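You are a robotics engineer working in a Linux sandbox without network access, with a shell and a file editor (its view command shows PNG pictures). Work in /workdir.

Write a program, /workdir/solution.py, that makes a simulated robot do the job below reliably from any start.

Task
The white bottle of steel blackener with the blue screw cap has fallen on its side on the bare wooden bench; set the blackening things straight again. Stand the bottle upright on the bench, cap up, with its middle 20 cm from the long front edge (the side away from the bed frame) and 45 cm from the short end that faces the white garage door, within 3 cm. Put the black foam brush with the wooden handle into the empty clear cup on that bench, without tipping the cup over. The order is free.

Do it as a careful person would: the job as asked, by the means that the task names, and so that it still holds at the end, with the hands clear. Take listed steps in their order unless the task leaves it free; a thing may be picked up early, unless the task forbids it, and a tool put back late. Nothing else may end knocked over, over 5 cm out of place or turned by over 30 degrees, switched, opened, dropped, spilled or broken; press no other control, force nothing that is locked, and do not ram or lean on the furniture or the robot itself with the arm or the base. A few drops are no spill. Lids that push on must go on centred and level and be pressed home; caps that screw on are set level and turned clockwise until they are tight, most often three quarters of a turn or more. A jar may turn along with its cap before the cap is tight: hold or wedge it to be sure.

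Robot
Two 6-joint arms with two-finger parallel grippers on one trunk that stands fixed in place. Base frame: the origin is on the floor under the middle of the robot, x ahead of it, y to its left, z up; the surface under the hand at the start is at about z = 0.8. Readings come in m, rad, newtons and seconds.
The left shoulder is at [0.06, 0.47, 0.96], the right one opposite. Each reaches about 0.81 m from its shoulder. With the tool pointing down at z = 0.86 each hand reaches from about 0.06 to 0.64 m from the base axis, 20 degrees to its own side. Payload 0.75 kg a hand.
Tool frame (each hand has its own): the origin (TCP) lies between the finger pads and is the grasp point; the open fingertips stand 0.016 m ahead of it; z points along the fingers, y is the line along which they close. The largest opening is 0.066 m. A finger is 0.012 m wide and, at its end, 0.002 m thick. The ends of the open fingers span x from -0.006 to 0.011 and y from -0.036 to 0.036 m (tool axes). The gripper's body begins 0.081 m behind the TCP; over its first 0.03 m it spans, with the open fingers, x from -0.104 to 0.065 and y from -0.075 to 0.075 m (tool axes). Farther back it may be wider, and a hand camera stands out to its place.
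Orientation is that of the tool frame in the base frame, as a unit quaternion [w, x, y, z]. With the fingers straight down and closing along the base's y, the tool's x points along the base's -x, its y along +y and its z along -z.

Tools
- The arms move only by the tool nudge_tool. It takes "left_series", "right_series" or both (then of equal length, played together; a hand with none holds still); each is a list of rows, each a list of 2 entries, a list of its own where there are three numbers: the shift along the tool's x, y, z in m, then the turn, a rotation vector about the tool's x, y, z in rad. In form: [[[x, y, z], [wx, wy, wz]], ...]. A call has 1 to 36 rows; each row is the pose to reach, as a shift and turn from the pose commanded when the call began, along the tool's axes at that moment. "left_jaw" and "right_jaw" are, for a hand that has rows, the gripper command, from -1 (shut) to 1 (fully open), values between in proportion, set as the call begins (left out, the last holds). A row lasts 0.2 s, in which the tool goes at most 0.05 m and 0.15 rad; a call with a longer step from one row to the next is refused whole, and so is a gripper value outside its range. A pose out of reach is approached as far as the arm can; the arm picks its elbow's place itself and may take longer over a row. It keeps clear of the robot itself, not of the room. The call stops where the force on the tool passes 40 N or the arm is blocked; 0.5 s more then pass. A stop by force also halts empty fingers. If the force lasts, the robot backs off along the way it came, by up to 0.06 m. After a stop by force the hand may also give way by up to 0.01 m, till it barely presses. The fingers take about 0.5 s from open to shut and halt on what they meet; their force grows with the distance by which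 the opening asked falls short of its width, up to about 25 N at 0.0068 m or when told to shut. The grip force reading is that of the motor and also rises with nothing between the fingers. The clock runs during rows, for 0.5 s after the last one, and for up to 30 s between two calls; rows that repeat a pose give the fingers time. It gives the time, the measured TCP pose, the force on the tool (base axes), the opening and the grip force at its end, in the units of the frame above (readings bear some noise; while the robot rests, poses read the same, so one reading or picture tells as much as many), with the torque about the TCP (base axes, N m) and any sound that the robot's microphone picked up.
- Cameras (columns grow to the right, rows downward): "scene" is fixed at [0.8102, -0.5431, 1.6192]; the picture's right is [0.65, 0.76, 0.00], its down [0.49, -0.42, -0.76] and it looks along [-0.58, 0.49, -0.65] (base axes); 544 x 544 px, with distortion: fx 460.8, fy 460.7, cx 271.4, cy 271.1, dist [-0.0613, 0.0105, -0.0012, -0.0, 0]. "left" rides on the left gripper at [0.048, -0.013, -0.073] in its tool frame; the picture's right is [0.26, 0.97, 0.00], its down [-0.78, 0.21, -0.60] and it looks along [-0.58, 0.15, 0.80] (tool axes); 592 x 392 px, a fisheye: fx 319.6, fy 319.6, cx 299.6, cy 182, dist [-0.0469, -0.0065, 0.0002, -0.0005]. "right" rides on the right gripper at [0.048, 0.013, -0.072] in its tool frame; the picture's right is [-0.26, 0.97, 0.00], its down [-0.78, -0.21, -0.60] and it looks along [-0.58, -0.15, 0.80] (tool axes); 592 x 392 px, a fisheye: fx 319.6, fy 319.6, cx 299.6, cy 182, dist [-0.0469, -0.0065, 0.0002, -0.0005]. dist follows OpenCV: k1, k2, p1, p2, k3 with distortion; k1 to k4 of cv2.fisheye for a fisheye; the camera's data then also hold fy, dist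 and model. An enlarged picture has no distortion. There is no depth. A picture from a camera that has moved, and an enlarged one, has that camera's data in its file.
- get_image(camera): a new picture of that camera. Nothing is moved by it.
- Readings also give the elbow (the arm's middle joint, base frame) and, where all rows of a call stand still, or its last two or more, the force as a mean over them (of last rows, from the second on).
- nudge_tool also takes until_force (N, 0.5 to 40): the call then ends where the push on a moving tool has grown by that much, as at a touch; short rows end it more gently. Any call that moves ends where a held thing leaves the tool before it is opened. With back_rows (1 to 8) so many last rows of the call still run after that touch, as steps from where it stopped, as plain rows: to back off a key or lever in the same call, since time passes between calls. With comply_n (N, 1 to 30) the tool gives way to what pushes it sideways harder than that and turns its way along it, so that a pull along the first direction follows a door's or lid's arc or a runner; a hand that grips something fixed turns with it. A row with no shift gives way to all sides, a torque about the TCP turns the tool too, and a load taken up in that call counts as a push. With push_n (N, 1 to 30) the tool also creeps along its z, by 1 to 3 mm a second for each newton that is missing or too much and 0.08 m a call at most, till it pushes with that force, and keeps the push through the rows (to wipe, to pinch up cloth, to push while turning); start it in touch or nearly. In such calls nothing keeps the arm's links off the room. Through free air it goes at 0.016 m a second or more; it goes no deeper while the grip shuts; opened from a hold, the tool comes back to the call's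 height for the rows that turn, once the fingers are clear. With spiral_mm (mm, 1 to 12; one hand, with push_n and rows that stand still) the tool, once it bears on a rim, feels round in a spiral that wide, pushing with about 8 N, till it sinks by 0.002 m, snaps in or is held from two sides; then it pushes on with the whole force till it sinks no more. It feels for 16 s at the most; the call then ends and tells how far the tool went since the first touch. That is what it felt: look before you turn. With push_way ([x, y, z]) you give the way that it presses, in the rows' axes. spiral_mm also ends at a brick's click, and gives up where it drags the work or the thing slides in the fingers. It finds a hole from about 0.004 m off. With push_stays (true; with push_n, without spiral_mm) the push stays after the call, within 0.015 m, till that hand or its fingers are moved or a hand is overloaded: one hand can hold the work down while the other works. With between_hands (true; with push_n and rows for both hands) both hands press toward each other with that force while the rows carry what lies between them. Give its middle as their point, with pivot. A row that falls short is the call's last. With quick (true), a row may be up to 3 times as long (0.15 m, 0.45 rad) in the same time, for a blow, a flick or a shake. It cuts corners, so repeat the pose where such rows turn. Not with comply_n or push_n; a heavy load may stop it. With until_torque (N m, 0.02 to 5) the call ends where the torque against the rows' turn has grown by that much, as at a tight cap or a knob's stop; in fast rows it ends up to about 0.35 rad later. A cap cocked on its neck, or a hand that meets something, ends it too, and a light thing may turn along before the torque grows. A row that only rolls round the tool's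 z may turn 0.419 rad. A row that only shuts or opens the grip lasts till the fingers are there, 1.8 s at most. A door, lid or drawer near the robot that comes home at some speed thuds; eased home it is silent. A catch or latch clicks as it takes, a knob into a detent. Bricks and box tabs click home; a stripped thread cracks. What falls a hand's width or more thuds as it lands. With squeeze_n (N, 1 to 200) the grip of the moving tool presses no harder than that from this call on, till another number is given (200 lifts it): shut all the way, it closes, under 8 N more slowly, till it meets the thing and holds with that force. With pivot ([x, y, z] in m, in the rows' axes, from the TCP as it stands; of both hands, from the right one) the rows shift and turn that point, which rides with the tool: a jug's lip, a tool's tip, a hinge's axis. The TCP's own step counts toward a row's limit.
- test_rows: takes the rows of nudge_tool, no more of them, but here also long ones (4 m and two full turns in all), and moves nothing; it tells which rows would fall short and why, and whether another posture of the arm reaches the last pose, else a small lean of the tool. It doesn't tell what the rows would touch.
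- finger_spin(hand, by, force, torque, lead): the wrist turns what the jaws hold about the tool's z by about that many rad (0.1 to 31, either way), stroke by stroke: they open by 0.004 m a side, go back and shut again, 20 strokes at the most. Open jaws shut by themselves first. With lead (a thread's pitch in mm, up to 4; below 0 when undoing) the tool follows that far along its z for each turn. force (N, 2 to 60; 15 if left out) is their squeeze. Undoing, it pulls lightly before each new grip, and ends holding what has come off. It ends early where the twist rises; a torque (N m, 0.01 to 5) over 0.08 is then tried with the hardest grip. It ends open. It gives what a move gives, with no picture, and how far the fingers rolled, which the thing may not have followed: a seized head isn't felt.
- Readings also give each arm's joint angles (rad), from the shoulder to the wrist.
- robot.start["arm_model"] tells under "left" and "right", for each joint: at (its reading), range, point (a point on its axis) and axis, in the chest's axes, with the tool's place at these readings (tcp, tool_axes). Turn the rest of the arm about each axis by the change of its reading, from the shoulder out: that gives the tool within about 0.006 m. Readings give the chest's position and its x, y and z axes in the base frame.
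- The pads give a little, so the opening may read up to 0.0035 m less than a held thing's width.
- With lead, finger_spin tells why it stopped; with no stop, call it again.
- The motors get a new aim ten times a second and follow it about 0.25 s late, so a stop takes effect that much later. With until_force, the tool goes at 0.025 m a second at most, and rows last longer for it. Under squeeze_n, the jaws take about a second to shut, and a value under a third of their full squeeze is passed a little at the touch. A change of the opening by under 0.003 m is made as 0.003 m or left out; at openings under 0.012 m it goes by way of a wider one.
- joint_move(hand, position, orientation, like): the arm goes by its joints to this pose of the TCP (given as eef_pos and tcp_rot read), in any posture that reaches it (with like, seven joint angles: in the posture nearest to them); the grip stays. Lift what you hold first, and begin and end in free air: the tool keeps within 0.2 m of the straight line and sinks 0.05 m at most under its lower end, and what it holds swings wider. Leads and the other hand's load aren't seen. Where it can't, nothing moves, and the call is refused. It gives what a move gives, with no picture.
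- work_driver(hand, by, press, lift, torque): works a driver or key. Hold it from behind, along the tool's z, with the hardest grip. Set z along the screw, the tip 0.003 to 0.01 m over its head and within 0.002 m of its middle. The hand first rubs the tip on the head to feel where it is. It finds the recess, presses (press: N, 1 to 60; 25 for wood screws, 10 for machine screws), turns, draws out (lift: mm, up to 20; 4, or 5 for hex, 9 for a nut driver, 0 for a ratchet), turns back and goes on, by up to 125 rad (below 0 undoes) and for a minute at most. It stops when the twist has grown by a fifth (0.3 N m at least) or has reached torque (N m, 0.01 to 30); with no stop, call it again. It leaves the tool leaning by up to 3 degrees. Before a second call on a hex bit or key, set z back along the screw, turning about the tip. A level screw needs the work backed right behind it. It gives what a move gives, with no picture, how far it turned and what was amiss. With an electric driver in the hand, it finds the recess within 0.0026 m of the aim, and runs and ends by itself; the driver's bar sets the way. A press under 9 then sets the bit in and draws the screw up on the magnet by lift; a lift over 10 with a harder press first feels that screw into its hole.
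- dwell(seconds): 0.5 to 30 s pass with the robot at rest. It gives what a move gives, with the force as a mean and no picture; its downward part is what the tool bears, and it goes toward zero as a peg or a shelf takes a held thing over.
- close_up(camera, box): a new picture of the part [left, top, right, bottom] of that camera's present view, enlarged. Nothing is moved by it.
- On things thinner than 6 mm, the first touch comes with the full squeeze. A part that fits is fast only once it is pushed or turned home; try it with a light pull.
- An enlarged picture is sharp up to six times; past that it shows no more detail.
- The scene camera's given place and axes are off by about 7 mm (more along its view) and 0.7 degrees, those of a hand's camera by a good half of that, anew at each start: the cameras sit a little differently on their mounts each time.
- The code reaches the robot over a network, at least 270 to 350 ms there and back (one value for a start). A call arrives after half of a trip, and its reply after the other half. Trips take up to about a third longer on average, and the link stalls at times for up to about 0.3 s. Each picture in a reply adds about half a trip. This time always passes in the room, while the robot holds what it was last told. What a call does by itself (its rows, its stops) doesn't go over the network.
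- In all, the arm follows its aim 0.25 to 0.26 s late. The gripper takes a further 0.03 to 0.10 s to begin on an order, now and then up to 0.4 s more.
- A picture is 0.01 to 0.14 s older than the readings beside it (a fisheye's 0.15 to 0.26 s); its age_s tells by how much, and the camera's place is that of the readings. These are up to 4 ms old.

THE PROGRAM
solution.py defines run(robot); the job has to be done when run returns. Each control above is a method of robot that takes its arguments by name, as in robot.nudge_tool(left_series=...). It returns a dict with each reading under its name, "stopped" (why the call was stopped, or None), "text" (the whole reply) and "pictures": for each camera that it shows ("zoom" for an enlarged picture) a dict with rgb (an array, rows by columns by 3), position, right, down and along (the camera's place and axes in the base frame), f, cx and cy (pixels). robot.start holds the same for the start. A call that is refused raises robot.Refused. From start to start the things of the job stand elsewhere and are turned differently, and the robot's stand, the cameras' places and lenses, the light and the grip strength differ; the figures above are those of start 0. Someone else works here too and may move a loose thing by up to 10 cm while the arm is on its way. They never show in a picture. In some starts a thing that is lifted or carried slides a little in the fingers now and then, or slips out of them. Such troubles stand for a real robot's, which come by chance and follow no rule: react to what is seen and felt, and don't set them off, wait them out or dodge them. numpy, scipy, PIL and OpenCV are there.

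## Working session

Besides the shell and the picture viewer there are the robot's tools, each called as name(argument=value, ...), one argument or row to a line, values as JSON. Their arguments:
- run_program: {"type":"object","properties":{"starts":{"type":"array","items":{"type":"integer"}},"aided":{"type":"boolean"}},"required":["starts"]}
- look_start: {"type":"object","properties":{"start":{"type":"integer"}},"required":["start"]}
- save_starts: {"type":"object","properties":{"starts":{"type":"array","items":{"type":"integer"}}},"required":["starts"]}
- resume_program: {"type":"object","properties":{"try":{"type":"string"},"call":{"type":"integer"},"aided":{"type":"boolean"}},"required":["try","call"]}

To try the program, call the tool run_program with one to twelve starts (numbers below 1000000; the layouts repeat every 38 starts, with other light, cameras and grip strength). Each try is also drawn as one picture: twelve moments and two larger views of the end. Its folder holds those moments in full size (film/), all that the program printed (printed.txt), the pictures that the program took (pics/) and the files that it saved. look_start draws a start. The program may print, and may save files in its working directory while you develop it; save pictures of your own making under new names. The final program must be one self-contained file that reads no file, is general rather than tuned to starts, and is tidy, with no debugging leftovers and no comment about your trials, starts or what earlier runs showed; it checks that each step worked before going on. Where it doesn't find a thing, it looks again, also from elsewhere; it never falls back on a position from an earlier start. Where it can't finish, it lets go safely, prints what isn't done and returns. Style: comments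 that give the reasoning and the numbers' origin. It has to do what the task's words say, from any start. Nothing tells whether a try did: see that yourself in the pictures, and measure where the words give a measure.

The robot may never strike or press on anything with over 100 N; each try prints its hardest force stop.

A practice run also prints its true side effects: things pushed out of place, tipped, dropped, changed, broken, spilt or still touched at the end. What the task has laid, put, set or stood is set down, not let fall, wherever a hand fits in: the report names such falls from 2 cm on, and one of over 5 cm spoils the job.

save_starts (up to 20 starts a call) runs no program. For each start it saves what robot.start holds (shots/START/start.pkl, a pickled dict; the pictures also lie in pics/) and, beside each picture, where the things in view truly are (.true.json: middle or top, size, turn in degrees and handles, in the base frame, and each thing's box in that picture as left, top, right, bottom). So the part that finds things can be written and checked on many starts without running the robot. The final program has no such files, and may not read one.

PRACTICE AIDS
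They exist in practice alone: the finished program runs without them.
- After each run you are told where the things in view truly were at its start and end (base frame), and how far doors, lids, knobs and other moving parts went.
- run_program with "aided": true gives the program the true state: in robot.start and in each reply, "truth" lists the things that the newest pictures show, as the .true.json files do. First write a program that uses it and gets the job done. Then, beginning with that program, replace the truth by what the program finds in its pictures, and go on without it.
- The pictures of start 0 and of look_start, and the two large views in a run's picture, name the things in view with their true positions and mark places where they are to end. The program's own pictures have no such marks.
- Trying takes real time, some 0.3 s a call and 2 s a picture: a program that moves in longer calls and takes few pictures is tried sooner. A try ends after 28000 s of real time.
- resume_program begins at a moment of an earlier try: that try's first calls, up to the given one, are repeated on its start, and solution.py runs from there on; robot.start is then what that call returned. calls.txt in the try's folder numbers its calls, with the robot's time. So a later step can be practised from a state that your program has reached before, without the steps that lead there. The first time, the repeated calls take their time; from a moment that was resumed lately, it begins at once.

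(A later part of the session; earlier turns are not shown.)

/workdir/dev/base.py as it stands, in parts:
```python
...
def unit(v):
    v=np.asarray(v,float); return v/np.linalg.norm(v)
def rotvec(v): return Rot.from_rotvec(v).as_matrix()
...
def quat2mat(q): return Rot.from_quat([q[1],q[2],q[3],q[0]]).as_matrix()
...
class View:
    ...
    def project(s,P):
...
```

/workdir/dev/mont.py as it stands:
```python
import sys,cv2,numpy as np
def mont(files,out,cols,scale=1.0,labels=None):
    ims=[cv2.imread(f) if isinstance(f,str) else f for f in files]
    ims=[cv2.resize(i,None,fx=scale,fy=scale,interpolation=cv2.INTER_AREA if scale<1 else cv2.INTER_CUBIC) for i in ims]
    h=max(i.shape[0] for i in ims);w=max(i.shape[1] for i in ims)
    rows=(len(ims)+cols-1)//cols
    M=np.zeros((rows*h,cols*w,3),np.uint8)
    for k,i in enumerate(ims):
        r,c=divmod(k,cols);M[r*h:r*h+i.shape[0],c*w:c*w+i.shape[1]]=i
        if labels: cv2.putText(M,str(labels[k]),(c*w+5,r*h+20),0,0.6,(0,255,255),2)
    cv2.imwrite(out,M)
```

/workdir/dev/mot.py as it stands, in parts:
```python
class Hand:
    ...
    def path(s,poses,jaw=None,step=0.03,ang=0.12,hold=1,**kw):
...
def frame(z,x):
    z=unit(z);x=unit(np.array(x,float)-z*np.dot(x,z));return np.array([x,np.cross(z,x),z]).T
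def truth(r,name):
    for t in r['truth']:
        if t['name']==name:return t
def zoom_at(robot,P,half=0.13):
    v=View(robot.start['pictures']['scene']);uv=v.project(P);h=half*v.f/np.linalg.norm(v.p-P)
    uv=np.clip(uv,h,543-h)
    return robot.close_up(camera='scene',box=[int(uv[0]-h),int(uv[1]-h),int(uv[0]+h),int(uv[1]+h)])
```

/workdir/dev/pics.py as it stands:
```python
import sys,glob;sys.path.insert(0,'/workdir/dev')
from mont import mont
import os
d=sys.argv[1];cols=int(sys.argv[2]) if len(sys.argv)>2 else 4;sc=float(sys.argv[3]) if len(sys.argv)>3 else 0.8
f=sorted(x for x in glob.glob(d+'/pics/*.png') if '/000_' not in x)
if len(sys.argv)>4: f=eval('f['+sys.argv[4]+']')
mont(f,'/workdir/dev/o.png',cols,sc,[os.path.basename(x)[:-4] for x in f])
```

View /workdir/dev/o.png

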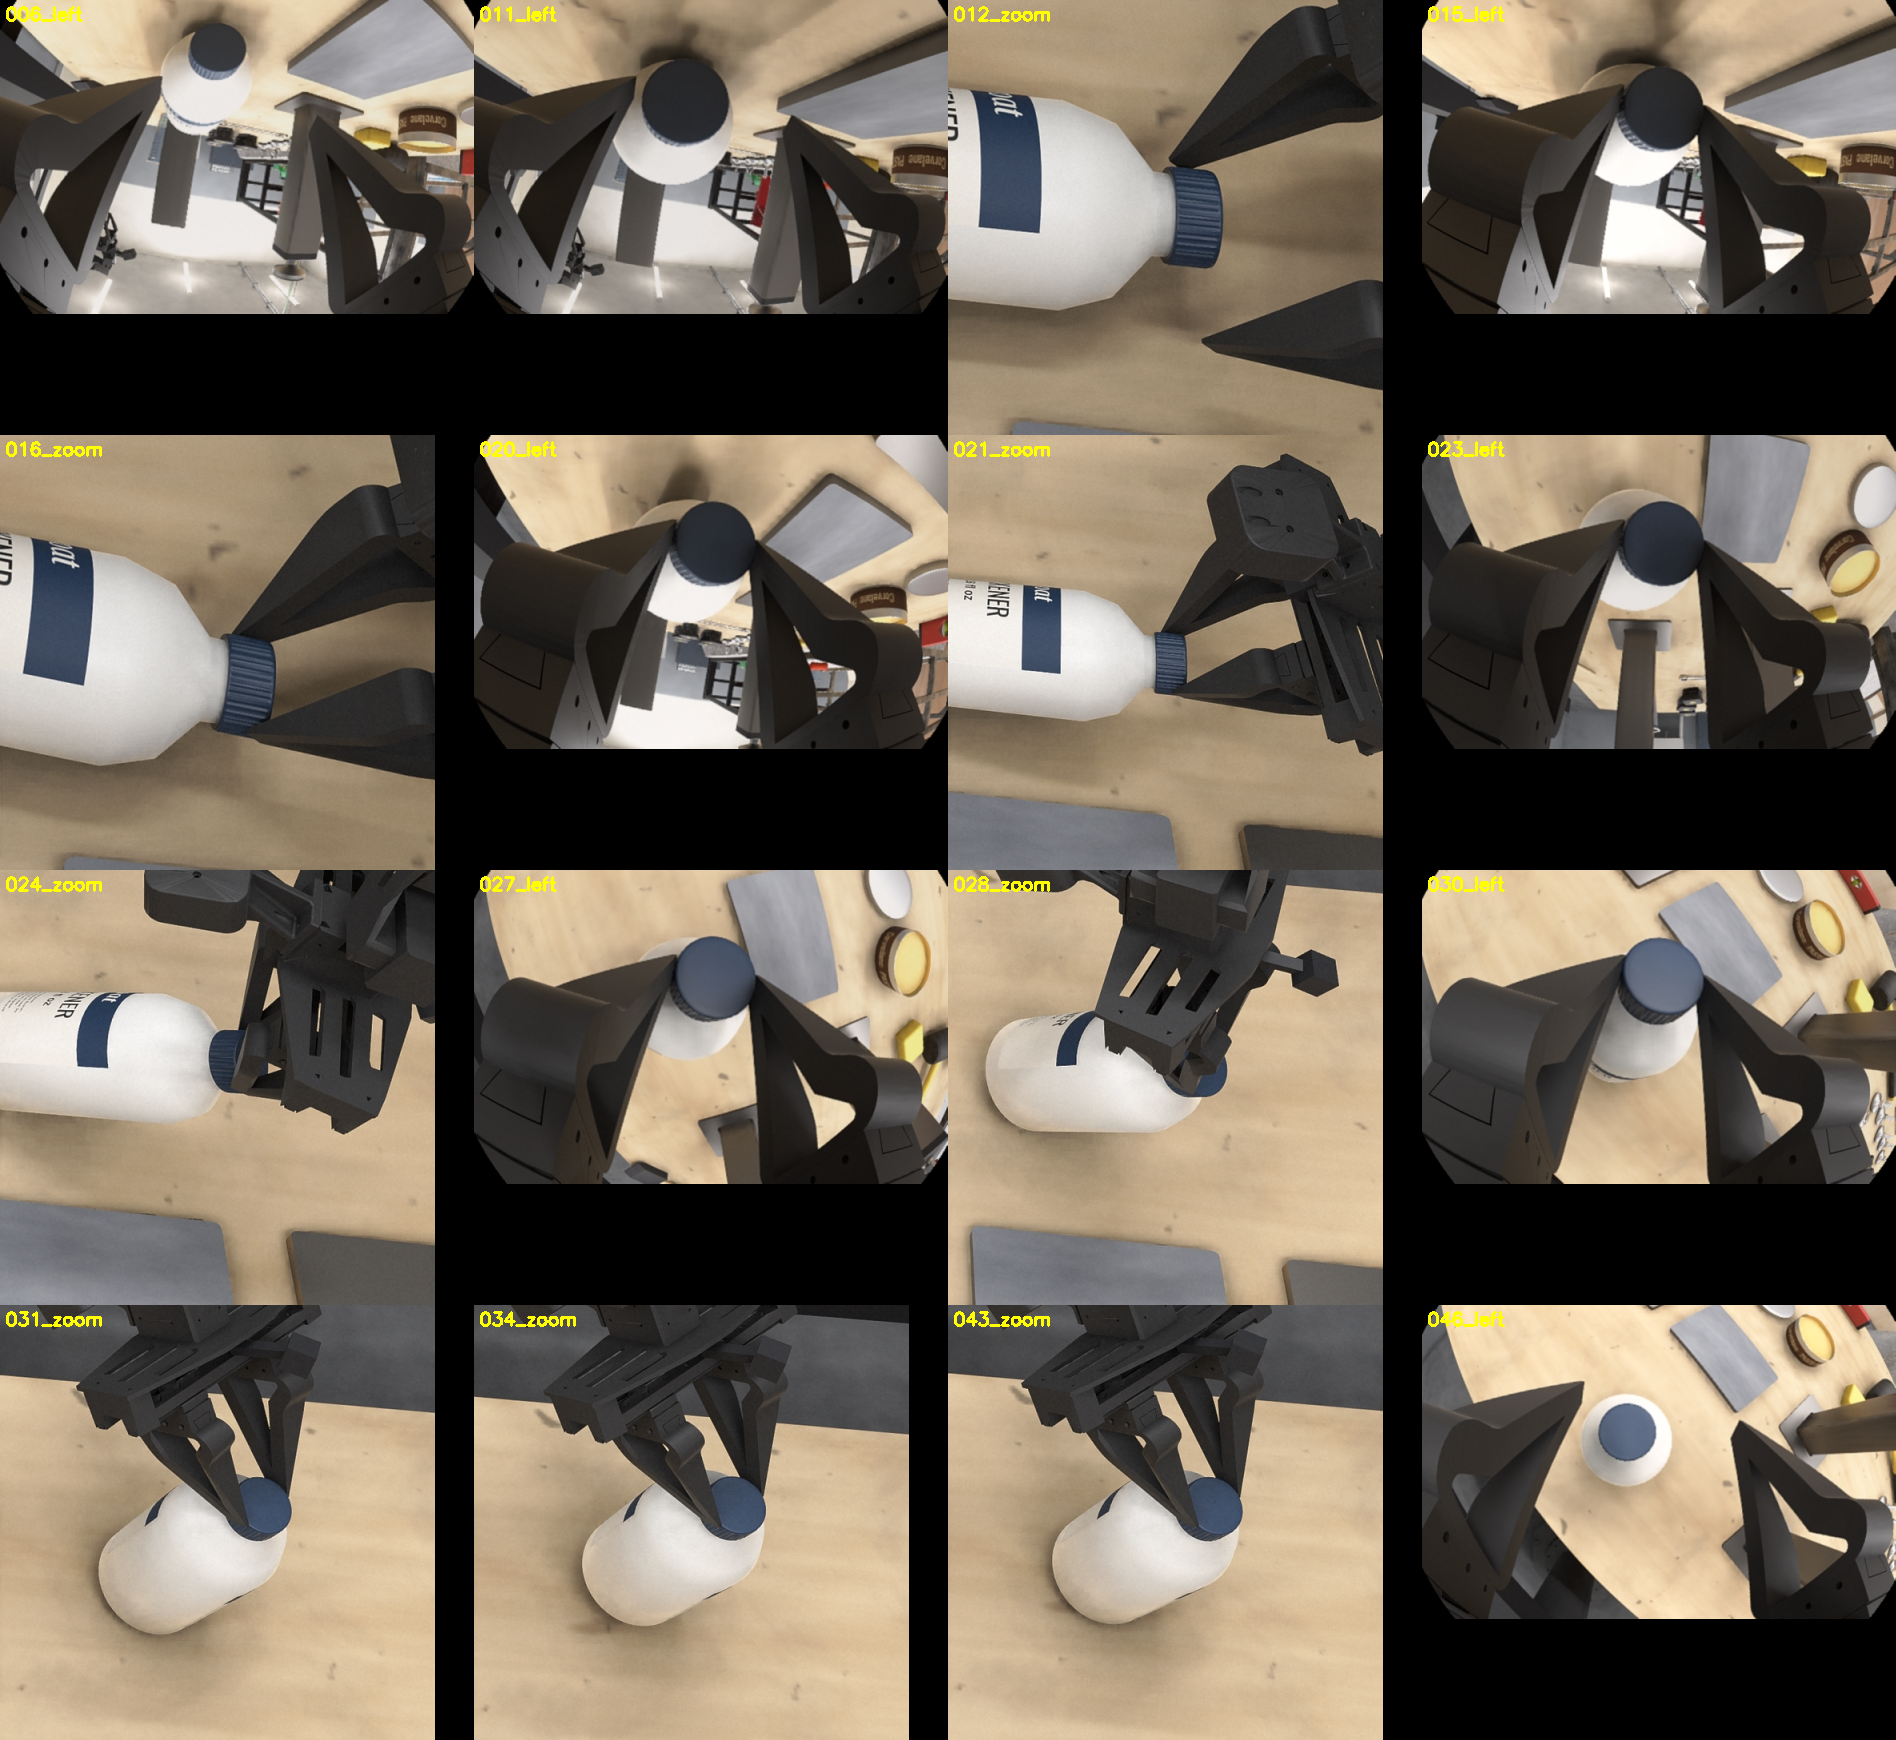

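```bash
cd /workdir; cat > dev/kin.py <<'E'

L_UPPER,L_FORE,L_TOOL=0.3058,0.300,0.200
def ik(shoulder,p,R):
    """geometric angles: azimuth, lean, elbow, roll, bend, twist"""
    w=np.asarray(p)-L_TOOL*R[:,2]-shoulder
    az=np.arctan2(w[1],w[0]);r=np.hypot(w[0],w[1]);d=np.hypot(r,w[2])
    c=(d*d-L_UPPER**2-L_FORE**2)/(2*L_UPPER*L_FORE)
    if abs(c)>1:return None
    el=np.arccos(c)
    lean=np.arctan2(r,w[2])-np.arctan2(L_FORE*np.sin(el),L_UPPER+L_FORE*c)
    M=(rotvec([0,0,az])@rotvec([0,lean+el,0])).T@R
    bend=np.arccos(np.clip(M[2,2],-1,1))
    return np.array([az,lean,el,np.arctan2(M[1,2],M[0,2]),bend,np.arctan2(M[2,1],-M[2,0])])
def fk(shoulder,q):
    A=rotvec([0,0,q[0]]);B=A@rotvec([0,q[1],0]);C=A@rotvec([0,q[1]+q[2],0])
    R=C@rotvec([0,0,q[3]])@rotvec([0,q[4],0])@rotvec([0,0,q[5]])
    e=shoulder+L_UPPER*B[:,2];w=e+L_FORE*C[:,2]
    return w+L_TOOL*R[:,2],R,e,w
E
cat > dev/t.py <<'E'
import pickle
for r in pickle.load(open('runs/004_start0/log.pkl','rb')):
    for s,sg in(('left',1),('right',-1)):
        if s+'_eef_pos' in r:
            q=ik(np.array([0.06,0.47*sg,0.96]),r[s+'_eef_pos'],quat2mat(r[s+'_tcp_rot']))
            print(s,np.round(q,3),r[s+'_joint angles'])
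E
cat dev/base.py dev/kin.py dev/t.py | python3 - | head -24
cat > dev/e3.py <<'E'

import pickle
def jgo(H,sh,q1):
    q0=ik(sh,H.cp,H.cR)
    n=int(np.abs(q1-q0).max()/0.06)+2
    P=[fk(sh,q0+(q1-q0)*k/n)[:2] for k in range(1,n+1)]
    return H.path(P,step=0.045,ang=0.14,hold=2)
def run(robot):
    rng=np.random.default_rng(int(abs(robot.start['pictures']['scene']['position'][0])*1e4))
    log=[robot.start]
    bot=np.array(truth(robot.start,'blackener bottle')['centre'])
    H={s:Hand(robot,s) for s in('left','right')};SH={'left':np.array([0.06,0.47,0.96]),'right':np.array([0.06,-0.47,0.96])}
    for s,sg in(('left',1),('right',-1)):
        jgo(H[s],SH[s],ik(SH[s],[0.2,0.65*sg,1.15],frame([0,0,-1],[-1,-sg,0])))
    for y in(-0.45,-0.15,0.15,0.45):
        r=zoom_at(robot,bot+[0.03,y,-0.035],0.22);r['cam']='scene';log.append(r)
    r=robot.get_image(camera='scene');r['cam']='scene';log.append(r)
    for s,sg in(('left',1),('right',-1)):
        k=0;sh=SH[s]
        while k<14:
            p=np.array([rng.uniform(0.25,0.6),sg*rng.uniform(0.0,0.5),rng.uniform(0.9,1.15)])
            z=unit([rng.uniform(-0.7,0.7),rng.uniform(-0.7,0.7),-1]);a=rng.uniform(-np.pi,np.pi)
            R=frame(z,[np.cos(a),np.sin(a),0]);q=ik(sh,p,R)
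            if q is None or q[2]<0.45 or not 0.4<q[4]<2.05 or abs(q[5])>2.7 or abs(q[3])>1.5:continue
            cam=R@np.array([-0.58,0,0.8])
            if cam[2]>-0.65:continue
            hit=p+cam*(p[2]+0.07-0.8)/-cam[2]
            if not(bot[0]-0.15<hit[0]<bot[0]+0.3 and bot[1]-0.65<hit[1]<bot[1]+0.55):continue
            q0=ik(sh,H[s].cp,H[s].cR);ok=True
            for t in np.linspace(0,1,25):
                pp,RR,e,w=fk(sh,q0+(q-q0)*t)
                pts=[pp,w]+[pp+RR@np.array([x,y,-0.07]) for x in(-0.11,0.07) for y in(-0.08,0.08)]
                for P in pts:
                    if P[2]<0.88 or (P[2]<1.09 and -0.52<P[1]-bot[1]<0.05 and P[0]>bot[0]-0.12) or (P[0]<0.2 and P[2]<1.0):ok=False
            if not ok:continue
            m=jgo(H[s],sh,q);r=robot.get_image(camera=s);r['cam']=s;r['move']=m;log.append(r);k+=1
        jgo(H[s],sh,np.r_[ik(sh,H[s].cp,H[s].cR)[0],-0.1,1.4,0,1.8,0])
        jgo(H[s],SH[s],ik(SH[s],[0.2,0.65*sg,1.15],frame([0,0,-1],[-1,-sg,0])))
    pickle.dump(log,open('log.pkl','wb'))
E
cat dev/base.py dev/kin.py dev/mot.py dev/e3.py > solution.py
```

```text
left [-0.704  0.149  1.365  0.005  1.64  -0.702] [0.703, -0.047, 0.0, 1.56, -0.005, 1.641, 0.702]
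right [-0.002 -0.141  1.388  0.     1.9    0.004] [-0.002, -0.335, 0.0, 1.585, 0.0, 1.901, 0.002]
left [-0.277  0.433  1.174 -0.276  1.456  1.315] [0.278, 0.236, 0.0, 1.372, 0.274, 1.454, -1.314]
right [-0.002 -0.14   1.388  0.     1.9    0.004] [-0.002, -0.335, 0.0, 1.585, 0.0, 1.901, 0.002]
left [-0.098  0.487  1.516 -0.66   1.159  1.753] [0.098, 0.291, 0.0, 1.712, 0.66, 1.159, -1.756]
right [-0.002 -0.14   1.387  0.     1.9    0.004] [-0.002, -0.335, 0.0, 1.583, 0.0, 1.901, 0.002]
left [-0.176  0.584  1.556 -0.719  1.01   1.792] [0.178, 0.387, 0.0, 1.754, 0.717, 1.007, -1.791]
right [-0.002 -0.14   1.387  0.     1.9    0.004] [-0.002, -0.335, 0.0, 1.583, 0.0, 1.901, 0.002]
left [-0.096  0.525  1.534 -0.671  1.15   1.767] [0.096, 0.332, 0.0, 1.728, 0.668, 1.15, -1.766]
right [-0.002 -0.14   1.387  0.     1.9    0.004] [-0.002, -0.335, 0.0, 1.583, 0.002, 1.901, 0.002]
left [-0.376  0.148  1.389  0.     1.636  1.196] [0.377, -0.049, 0.0, 1.587, 0.0, 1.634, -1.196]
right [-0.002 -0.14   1.387  0.     1.9    0.004] [-0.002, -0.335, 0.0, 1.583, 0.002, 1.901, 0.002]
left [-0.377  0.146  1.387  0.     1.635  1.197] [0.377, -0.051, 0.0, 1.583, 0.0, 1.635, -1.196]
right [0.689 0.431 1.008 0.313 2.052 0.793] [0.689, 0.234, 0.0, 1.206, 0.316, 2.053, 0.791]
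left [-0.377  0.144  1.385 -0.     1.636  1.197] [0.377, -0.051, 0.0, 1.581, -0.002, 1.635, -1.196]
right [ 0.87   0.445  1.414 -0.01   1.286 -0.347] [0.869, 0.248, 0.0, 1.611, -0.01, 1.285, -0.347]
left [-3.780e-01  1.440e-01  1.383e+00  1.000e-03  1.638e+00  1.195e+00] [0.377, -0.052, 0.0, 1.581, -0.002, 1.635, -1.196]
right [ 0.87   0.445  1.415 -0.01   1.284 -0.35 ] [0.871, 0.25, 0.0, 1.613, -0.01, 1.285, -0.349]
left [-3.770e-01  1.430e-01  1.383e+00  1.000e-03  1.638e+00  1.195e+00] [0.377, -0.054, 0.0, 1.58, -0.002, 1.637, -1.196]
right [ 0.871  0.434  1.149 -0.01   1.6   -0.35 ] [0.871, 0.239, 0.0, 1.346, -0.01, 1.599, -0.349]
```

run_program(
  starts=[20,6,14,0],
  aided=true,
)

```text
start 20: the program ran to its end; ended at 239 s after 76 calls; force stops 0; side effects: none; picture: runs/007_start20/film.png
truly, at the start (base frame, m): blackener bottle middle [0.573, 0.117, 0.835], turned 1.0 degrees; foam brush middle [0.401, -0.18, 0.808], turned -118.0 degrees; mixing cup middle [0.557, -0.266, 0.862], turned -12.0 degrees
truly, at the end (base frame, m): blackener bottle middle [0.573, 0.117, 0.835], turned 1.0 degrees; bare bench top top [0.755, 0.035, 0.8], turned -90.0 degrees; foam brush middle [0.401, -0.18, 0.808], turned -118.0 degrees; mixing cup middle [0.557, -0.266, 0.862], turned -12.0 degrees
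 1.22 ]
go [ 0.4173 -0.1076  1.1204] err mm [-1.3 -1.8 -3.1] deg [-0.5  0.1  0.1] F [-15.  -18.9 -14. ] gap 0.0659 0.1 None q [ 0.869  0.394  0.     0.86  -0.195  1.627  2.203]
go [ 0.4331 -0.4375  1.1308] err mm [ 5.9  1.9 -7.9] deg [-0.2  1.2 -0. ] F [15.3  3.8  6.4] gap 0.0659 0.0 None q [ 0.19   0.084  0.     1.267 -0.192  1.778 -0.834]
go [ 0.2693 -0.3018  0.9842] err mm [ 2.2 -0.5 -2.3] deg [-1.2  0.4  0.1] F [10.1  9.8  3.6] gap 0.0659 0.0 None q [ 0.836 -0.321  0.     2.189 -0.243  1.194  2.028]
go [ 0.3348 -0.3616  1.0596] err mm [-1.   0.6 -7.3] deg [-0.9  1.2 -0. ] F [-1.8  0.8 -8.7] gap 0.0659 0.1 None q [ 0.73  -0.374  0.     2.077 -0.557  1.288 -0.506]
go [ 0.3961 -0.151   1.0191] err mm [-1.1 -2.3 -2.4] deg [-0.5  0.2 -0.2] F [ -8.2 -14.3  -3.3] gap 0.0659 0.1 None q [ 1.033  0.408  0.     1.302 -0.679  1.6   -0.883]
go [ 0.3998 -0.2789  1.1115] err mm [ 2.9  5.1 -8.6] deg [-1.2  0.5 -0.1] F [11.1 11.9  4.3] gap 0.0659 0.1 None q [ 0.815  0.094  0.     1.431 -0.613  1.655 -1.016]
go [ 0.3246 -0.3864  1.1481] err mm [ 4.9  0.9 -4.3] deg [-0.4  0.6  0.5] F [12.2  3.4  6. ] gap 0.0659 0.0 None q [ 0.136 -0.169  0.     1.501  0.253  1.909  0.958]
go [ 0.4858 -0.1968  1.1274] err mm [-0.9 -1.2 -1.7] deg [-0.7  0.4 -0.4] F [-18.8 -16.5 -13.7] gap 0.0659 0.1 None q [ 0.698  0.44   0.     0.777 -0.335  1.717 -0.557]
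go [ 0.2955 -0.4581  0.9715] err mm [ 0.7 -0.1 -1.4] deg [-0.1  0.6  0.5] F [11.9  3.3  4.2] gap 0.0659 0.0 None q [ 0.141 -0.468  0.     2.339 -0.12   1.117  0.037]
go [ 0.3169 -0.1915  1.1176] err mm [-1.2 -2.  -1.7] deg [-0.5 -0.  -0.2] F [ -5.8 -12.6 -10.7] gap 0.0659 0.1 None q [ 1.021 -0.051  0.     1.497 -0.377  1.548 -0.26 ]
go [ 0.3666 -0.1114  1.1061] err mm [-1.8 -0.7 -2.9] deg [-0.8 -0.1  0.2] F [-16.9 -15.4 -14.1] gap 0.0659 0.1 None q [0.778 0.361 0.    0.946 0.209 1.742 0.044]
go [ 0.3024 -0.3164  1.1324] err mm [ 3.2  3.3 -5.5] deg [-1.   0.6  0.4] F [10.6 10.3  6.9] gap 0.0659 0.1 None q [ 0.86  -0.14   0.     1.58  -0.456  1.868  0.325]
go [ 0.4434 -0.404   1.0393] err mm [-2.2 -0.5  1.1] deg [-0.2 -0.1 -0.1] F [-6.   0.2  1. ] gap 0.0659 0.0 None q [-0.049  0.105  0.     1.571  0.436  1.532  0.042]
go [ 0.3265 -0.4834  1.1447] err mm [ 4.2 -0.6 -2.3] deg [ 0.3  0.5 -0.4] F [13.1 -2.1  8.6] gap 0.0659 0.0 None q [-0.054 -0.278  0.     1.587  0.003  1.801  0.003]
go [ 0.2  -0.65  1.15] err mm [ 2.3 -4.1 -2.2] deg [ 0.7 -0.1  0.1] F [ 6.6 -6.7  5.8] gap 0.0659 0.1 None q [-0.92  -0.368  0.     1.648  0.009  1.873 -0.134]

start 6: the program ran to its end; ended at 280 s after 81 calls; force stops 0; side effects: none; picture: runs/007_start6/film.png
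truly, at the start (base frame, m): blackener bottle middle [0.523, 0.167, 0.835], turned 1.0 degrees; bare bench top top [0.705, 0.085, 0.8], turned -90.0 degrees; foam brush middle [0.349, -0.101, 0.808], turned 117.0 degrees; mixing cup middle [0.492, -0.252, 0.862], turned -174.0 degrees; steel centre leg middle [0.515, 0.005, 0.9], turned -90.0 degrees
truly, at the end (base frame, m): blackener bottle middle [0.523, 0.167, 0.835], turned 1.0 degrees; bare bench top top [0.705, 0.085, 0.8], turned -90.0 degrees; foam brush middle [0.349, -0.101, 0.808], turned 117.0 degrees; mixing cup middle [0.492, -0.252, 0.862], turned -174.0 degrees
truly, parts that move: degreaser spray trigger turns from 0 (shut) to 20 (open) degrees: -0 at the start, -0 to -0 on the way, -0 at the end
  0.552  1.78   1.95 ]
go [ 0.4411 -0.3767  1.0204] err mm [ 2.6 -0.4 -8.6] deg [-0.3  1.3 -0.7] F [16.5  2.2  4.4] gap 0.066 0.0 None q [ 0.183  0.133  0.     1.569  0.108  1.452 -1.136]
go [ 0.4038 -0.3973  1.0852] err mm [  2.1   0.  -12.3] deg [-0.3  1.8  0.5] F [-0.6  1.  -8.6] gap 0.066 0.0 None q [-0.009  0.119  0.     1.45   0.4    1.822  0.035]
go [ 0.3289 -0.2874  1.0042] err mm [ 1.  -0.3 -2.9] deg [-0.6  0.4  0.1] F [11.   6.1  3.8] gap 0.066 0.1 None q [ 0.576 -0.464  0.     2.36   0.054  0.588  2.22 ]
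go [ 0.29   -0.1271  1.1335] err mm [ 0.7 -0.6 -2.3] deg [-0.6 -0.1 -0.4] F [ -8.4 -13.1 -11.9] gap 0.066 0.1 None q [ 0.988  0.159  0.     1.131 -0.021  1.761  0.187]
go [ 0.5295 -0.3677  1.1073] err mm [ 0.6  0.8 -1.8] deg [-0.4  0.3 -0. ] F [-24.4  -0.5 -14.1] gap 0.066 0.1 None q [ 0.093  0.461  0.     0.792  0.314  1.845 -0.457]
go [ 0.4032 -0.1653  1.0942] err mm [  5.2   0.4 -12.3] deg [-1.4  1.1  0.1] F [12.   6.6  4.6] gap 0.066 0.0 None q [0.585 0.086 0.    1.475 0.34  1.203 2.368]
go [ 0.3657 -0.3219  1.0452] err mm [ 3.   1.4 -5.2] deg [-0.5  0.7 -0.2] F [12.6  5.6  3.6] gap 0.066 0.1 None q [ 0.323 -0.112  0.     1.785  0.227  1.391  0.276]
go [ 0.3692 -0.145   1.0926] err mm [ 0.2 -1.5 -3.1] deg [-0.4  0.2  0.1] F [-15.  -18.1 -12.9] gap 0.066 0.1 None q [ 0.859  0.445  0.     0.853 -0.12   1.965  1.026]
go [ 0.3225 -0.166   1.0346] err mm [ 2.2  0.7 -7.1] deg [-1.5  0.4 -0. ] F [ 9.4 10.2  3. ] gap 0.066 0.1 None q [ 0.871 -0.216  0.     2.053 -0.054  0.658  2.506]
go [ 0.3337 -0.4597  0.9931] err mm [ 2.   0.6 -1.1] deg [-0.   0.3 -0. ] F [10.4  4.   1.3] gap 0.066 0.0 None q [ 0.239 -0.585  0.     2.447 -0.401  0.778 -0.941]
go [ 0.2976 -0.4491  0.9577] err mm [-1.6  0.2  0.3] deg [ 0.1 -0.1  0.4] F [-11.   -1.6  -3.7] gap 0.066 0.2 None q [ 0.225 -0.199  0.     2.164 -0.166  1.391 -0.148]
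go [ 0.3403 -0.3197  1.0888] err mm [-2.4 -2.4 -2. ] deg [-0.3 -0.  -0.4] F [-6.  -8.9 -8.4] gap 0.066 0.0 None q [ 0.754 -0.19   0.     1.751 -0.424  1.569 -0.274]
go [ 0.3663 -0.4515  1.0394] err mm [ 0.6 -0.7  2.3] deg [-0.4 -1.   0.2] F [-0.1  1.5  2.7] gap 0.066 0.0 None q [-0.239 -0.073  0.     1.805  0.466  1.628  0.044]
go [ 0.3193 -0.5331  1.1447] err mm [ 2.   0.1 -5.9] deg [0.7 1.3 0. ] F [ 4.4 -0.5 -1.1] gap 0.066 0.1 None q [-0.241 -0.279  0.     1.602  0.007  1.803 -0.002]
go [ 0.2  -0.65  1.15] err mm [ 2.3 -3.6 -2.2] deg [ 0.6  0.1 -0. ] F [ 7.5 -7.6  6.5] gap 0.066 0.0 None q [-0.915 -0.37   0.     1.649  0.005  1.874 -0.127]

start 14: the program ran to its end; ended at 220 s after 71 calls; force stops 0; side effects: none; picture: runs/007_start14/film.png
truly, at the start (base frame, m): blackener bottle middle [0.473, 0.217, 0.835], turned 1.0 degrees; bare bench top top [0.655, 0.135, 0.8], turned -90.0 degrees; foam brush middle [0.35, -0.001, 0.808], turned 102.0 degrees; mixing cup middle [0.46, -0.137, 0.862], turned -178.0 degrees; levelling foot middle [0.64, 0.13, 1.017], turned -90.0 degrees; steel centre leg middle [0.465, 0.055, 0.9], turned -90.0 degrees; hammer-in insert middle [0.64, 0.13, 0.991], turned -90.0 degrees; bottle cap middle [0.473, 0.296, 0.835], turned 1.0 degrees; hammer-in insert middle [0.58, -0.4, 0.819], turned -83.0 degrees
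truly, at the end (base frame, m): blackener bottle middle [0.473, 0.217, 0.835], turned 1.0 degrees; bare bench top top [0.655, 0.135, 0.8], turned -90.0 degrees; foam brush middle [0.35, -0.001, 0.808], turned 102.0 degrees; mixing cup middle [0.46, -0.137, 0.862], turned -178.0 degrees
truly, parts that move: degreaser spray trigger turns from 0 (shut) to 20 (open) degrees: -0 at the start, -0 to -0 on the way, -0 at the end
-0.56   1.485 -0.515]
go [ 0.3716 -0.3762  1.0118] err mm [ 1.7  0.8 -4.6] deg [-0.8  0.8 -0.2] F [13.8  6.9  3.7] gap 0.0661 0.0 None q [ 0.354 -0.246  0.     2.039 -0.113  1.101 -1.475]
go [ 0.3071 -0.4533  1.0497] err mm [ 0.8 -0.8 -6.4] deg [-0.   0.8  0.2] F [ 5.3  0.4 -6.3] gap 0.0661 0.1 None q [-0.274 -0.325  0.     2.028  0.426  1.571  0.017]
go [ 0.3978 -0.4287  0.9431] err mm [ 2.5 -1.4  5.1] deg [-0.2 -0.7 -0.3] F [ 0.8 -2.4  7.1] gap 0.0661 0.1 None q [-0.077 -0.19   0.     2.258  0.501  0.754 -2.562]
go [ 0.4105 -0.4332  1.1009] err mm [-1.3 -0.8 -0.3] deg [-0.4 -0.2  0.4] F [-13.8   3.   -9.6] gap 0.0661 0.1 None q [-0.187  0.019  0.     1.511  0.534  1.749 -0.012]
go [ 0.2733 -0.0772  1.1002] err mm [-0.1 -1.7 -4.6] deg [-0.6 -0.5 -0.4] F [-14.4 -18.8 -11.8] gap 0.0661 0.0 None q [0.899 0.382 0.    0.976 0.414 1.876 1.161]
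go [ 0.3607 -0.1611  1.1246] err mm [  3.8   2.2 -13.5] deg [-1.6  1.2  0.2] F [19.2 10.6  8. ] gap 0.0661 0.1 None q [0.522 0.204 0.    1.264 0.632 1.648 0.452]
go [ 0.4872 -0.1929  1.1407] err mm [-2.3  0.8 -1.2] deg [-0.6  0.1  0.4] F [-21.   -9.8 -12.5] gap 0.0661 0.0 None q [0.438 0.386 0.    0.834 0.367 1.63  2.327]
go [ 0.3012 -0.2454  1.0917] err mm [ 2.2  1.4 -5.8] deg [-1.   0.4 -0.3] F [10.  10.2  7.6] gap 0.0661 0.0 None q [ 0.855 -0.382  0.     1.948 -0.199  1.126  1.829]
go [ 0.3008 -0.1627  1.1478] err mm [-0.7 -2.2 -2. ] deg [-0.9 -0.3 -0. ] F [-3.3 -6.1 -3.4] gap 0.0661 0.1 None q [ 0.918 -0.225  0.     1.621 -0.028  1.21   2.435]
go [ 0.2504 -0.3186  1.1044] err mm [ 1.9  3.5 -3.8] deg [-0.9 -0.1 -0.1] F [5.1 8.  0.8] gap 0.0661 0.0 None q [ 1.136 -0.302  0.     1.881 -0.597  1.798  0.148]
go [ 0.2998 -0.3616  1.1385] err mm [ 1.3  2.2 -3.7] deg [-1.2  0.6  0. ] F [6.7 6.3 6.1] gap 0.0661 0.1 None q [ 0.578 -0.55   0.     1.89  -0.201  1.403 -1.372]
go [ 0.3972 -0.4791  1.0957] err mm [-3.   2.8 -0. ] deg [ 0.2 -0.1 -0.1] F [-13.   -1.2  -9.9] gap 0.0661 0.0 None q [ 0.141 -0.175  0.     1.676 -0.272  1.517 -1.785]
go [ 0.5985 -0.4689  0.93  ] err mm [-2.6  0.6 -1.3] deg [-0.3  0.5  0.3] F [-20.2  -0.1  -1.4] gap 0.0661 0.1 None q [ 0.021  0.538  0.     1.243 -0.052  1.171 -1.583]
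go [ 0.3268 -0.4653  1.1447] err mm [ 5.  -0.2 -4.2] deg [-0.3  0.4  0.1] F [13.1 -1.   7.5] gap 0.0661 0.0 None q [ 0.017 -0.278  0.     1.595 -0.003  1.792 -0.005]
go [ 0.2  -0.65  1.15] err mm [ 3.3 -3.  -3. ] deg [ 0.7 -0.1  0.1] F [  8.1 -10.1   8.8] gap 0.0661 0.0 None q [-0.913 -0.37   0.     1.651  0.009  1.871 -0.127]

start 0: the program ran to its end; ended at 259 s after 77 calls; force stops 0; side effects: none; picture: runs/007_start0/film.png
truly, at the start (base frame, m): blackener bottle middle [0.473, 0.167, 0.835], turned 1.0 degrees; bare bench top top [0.655, 0.085, 0.8], turned -90.0 degrees; foam brush middle [0.331, -0.151, 0.808], turned 70.0 degrees; mixing cup middle [0.465, -0.217, 0.862], turned 89.0 degrees; bottle cap middle [0.473, 0.246, 0.835], turned 1.0 degrees; hammer-in insert middle [0.58, -0.45, 0.819], turned -83.0 degrees; hammer-in insert middle [0.57, -0.37, 0.819], turned -102.0 degrees
truly, at the end (base frame, m): blackener bottle middle [0.473, 0.167, 0.835], turned 1.0 degrees; bare bench top top [0.655, 0.085, 0.8], turned -90.0 degrees; foam brush middle [0.331, -0.151, 0.808], turned 70.0 degrees; mixing cup middle [0.465, -0.217, 0.862], turned 89.0 degrees
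truly, parts that move: degreaser spray trigger turns from 0 (shut) to 20 (open) degrees: -0 at the start, -0 to -0 on the way, -0 at the end
5  1.36  -0.44 ]
go [ 0.3445 -0.4507  0.9969] err mm [-0.6  1.  -8.4] deg [0.4 1.5 0.3] F [-2.   0.6 -9.9] gap 0.0661 0.0 None q [-0.152  0.     0.     1.89   0.321  1.609  0.478]
go [ 0.3023 -0.4735  0.9062] err mm [1.3 0.6 3.4] deg [-0.1 -0.4  0.3] F [ 2.6 -1.2  5.6] gap 0.0661 0.1 None q [-0.353  0.007  0.     2.215  0.431  1.339  0.246]
go [ 0.3488 -0.3599  1.02  ] err mm [ 1.2 -0.1 -2.4] deg [-0.3  0.8  0.2] F [12.1 -1.6  3.6] gap 0.0661 0.0 None q [ 0.042 -0.45   0.     2.311  0.674  0.901  0.609]
go [ 0.29   -0.3888  1.1233] err mm [-1.3 -0.5 -0.9] deg [-0.2 -0.1 -0.4] F [-11.6  -0.3 -10.9] gap 0.0661 0.1 None q [ 0.087 -0.272  0.     1.696  0.326  1.906 -0.019]
go [ 0.5748 -0.2753  1.0992] err mm [-1.6 -1.1 -3.4] deg [-0.4  1.  -0.3] F [-22.2  -9.2 -10.2] gap 0.0661 0.0 None q [ 0.375  0.429  0.     0.899 -0.038  1.41  -2.183]
go [ 0.3327 -0.389   1.1108] err mm [ 2.4  3.3 -1.1] deg [-0.4  0.4  0.4] F [10.8  5.1  6.6] gap 0.0661 0.0 None q [ 0.609 -0.447  0.     1.934 -0.468  1.388 -1.103]
go [ 0.344  -0.3     1.1165] err mm [-1.7 -0.  -1.2] deg [-0.4 -0.1  0.5] F [-16.2  -6.  -11.2] gap 0.0661 0.1 None q [0.38  0.11  0.    1.309 0.3   2.039 0.37 ]
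go [ 0.4713 -0.3163  1.103 ] err mm [-1.9 -0.6 -0.9] deg [-0.1  0.4 -0.4] F [-15.6  -9.2  -8.1] gap 0.0661 0.0 None q [ 0.586  0.333  0.     1.07  -0.541  1.838 -0.565]
go [ 0.4916 -0.3654  1.0905] err mm [-0.5  1.4 -1. ] deg [-0.3  0.   0.2] F [-14.3  -5.9  -6.7] gap 0.0661 0.0 None q [ 0.412  0.421  0.     0.942 -0.415  1.927 -1.607]
go [ 0.3658 -0.3786  1.1158] err mm [ 2.1  0.2 -3. ] deg [-0.4  0.8  0.1] F [11.8 -0.4  7.8] gap 0.0661 0.0 None q [ 0.009 -0.473  0.     2.004  0.515  1.122 -2.601]
go [ 0.5878 -0.3938  1.0727] err mm [-1.6  0.6 -3. ] deg [-0.2  0.4  0.5] F [-19.4   2.1  -8.6] gap 0.0661 0.0 None q [-0.035  0.302  0.     1.272  0.543  1.171  2.26 ]
go [ 0.5064 -0.4206  1.0221] err mm [1.8 1.1 3.1] deg [-0.3 -0.8  0.3] F [2.  1.6 4.3] gap 0.0661 0.1 None q [-0.117  0.326  0.     1.34   0.538  1.548  2.328]
go [ 0.2669 -0.4303  0.9626] err mm [ 2.   0.9 -0.1] deg [0.2 0.7 0. ] F [11.7 -2.9  2. ] gap 0.0661 0.0 None q [-0.281 -0.339  0.     2.358  0.518  1.37  -0.62 ]
go [ 0.3159 -0.5458  1.1447] err mm [-1.4  1.1 -2.2] deg [ 0.4 -0.1  0.4] F [ -8.    3.1 -12.3] gap 0.0661 0.0 None q [-0.291 -0.302  0.     1.611  0.009  1.792 -0.009]
go [ 0.2  -0.65  1.15] err mm [ 2.5 -3.2 -2.8] deg [ 0.6 -0.  -0. ] F [ 7.7 -8.6  9.2] gap 0.0661 0.2 None q [-0.916 -0.374  0.     1.653  0.007  1.869 -0.129]
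```

```bash
cd /workdir; python3 dev/pics.py runs/007_start20 4 0.8 0:16
```

```text
(no output)
```

View /workdir/dev/o.png

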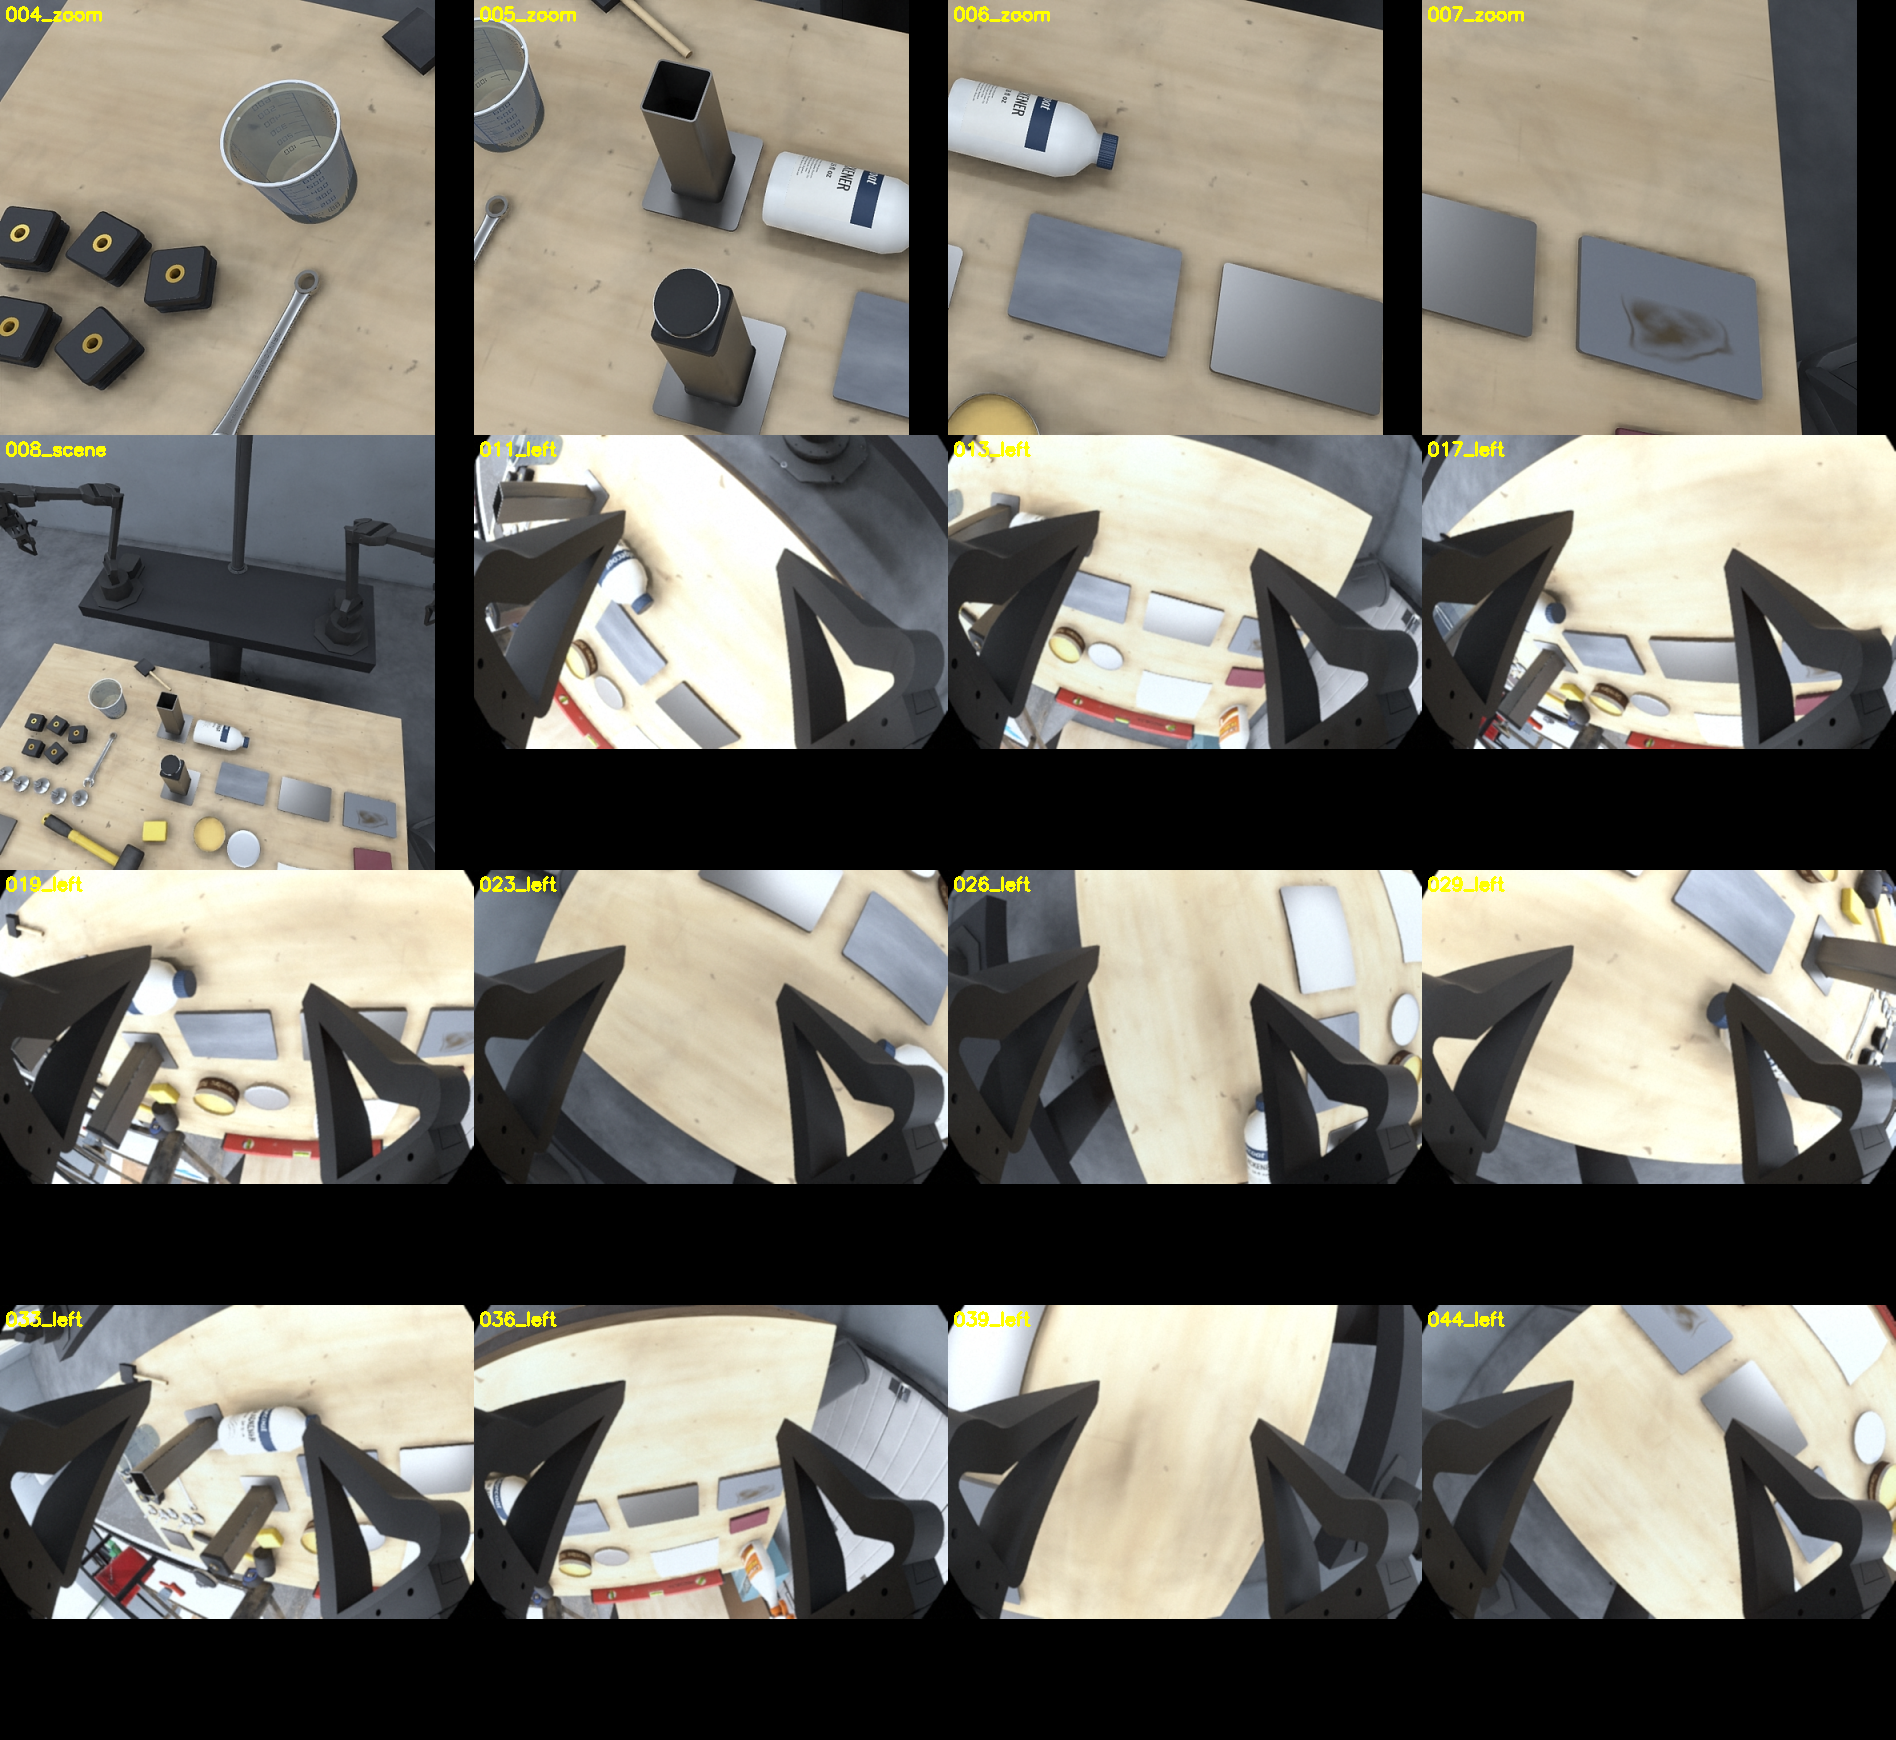

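```bash
cd /workdir; cat > dev/tex0.py <<'E'
import sys;sys.path.insert(0,'/workdir/dev')
from base import *; from mont import mont
import pickle
def woodmask(rgb):
    f=cv2.GaussianBlur(rgb.astype(np.float32),(0,0),1.0)+4
    r,g,b=f[...,0],f[...,1],f[...,2]
    w=np.log(r/b)
    return (r>110)&(w>0.06)&(w<0.65)&(np.log(r/g)>-0.04)&(np.log(r/g)<0.33)
def tex(v,x0,x1,y0,y1,res=0.0015):
    X,Y=np.meshgrid(np.arange(x0,x1,res),np.arange(y0,y1,res),indexing='ij')
    P=np.stack([X,Y,np.full_like(X,0.8)],-1)
    uv=v.project(P).astype(np.float32)
    m=cv2.erode(woodmask(v.rgb).astype(np.uint8),np.ones((5,5),np.uint8))
    M=cv2.remap(m.astype(np.float32),uv[...,0],uv[...,1],cv2.INTER_LINEAR)>0.99
    g=np.log(v.rgb.astype(np.float32)@np.float32([0.2,0.3,0.5])+5)
    G=cv2.remap(g,uv[...,0],uv[...,1],cv2.INTER_LINEAR)
    M=M.astype(np.float32)
    bl=lambda s:cv2.GaussianBlur(G*M,(0,0),s)/(cv2.GaussianBlur(M,(0,0),s)+1e-4)
    D=(bl(1.0)-bl(5))*M
    return np.clip(128+D*2500,0,255).astype(np.uint8)*M.astype(np.uint8)
log=pickle.load(open('runs/007_start20/log.pkl','rb'))
ims=[]
for i in [3,5,6,7,8,9,10,11,15]:
    r=log[i];v=View(list(r['pictures'].values())[0])
    ims.append(cv2.cvtColor(tex(v,0.33,0.85,0.0,0.75),cv2.COLOR_GRAY2BGR))
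mont(ims,'dev/o.png',3,1.2)
E
python3 dev/tex0.py
```

```text
(no output)
```

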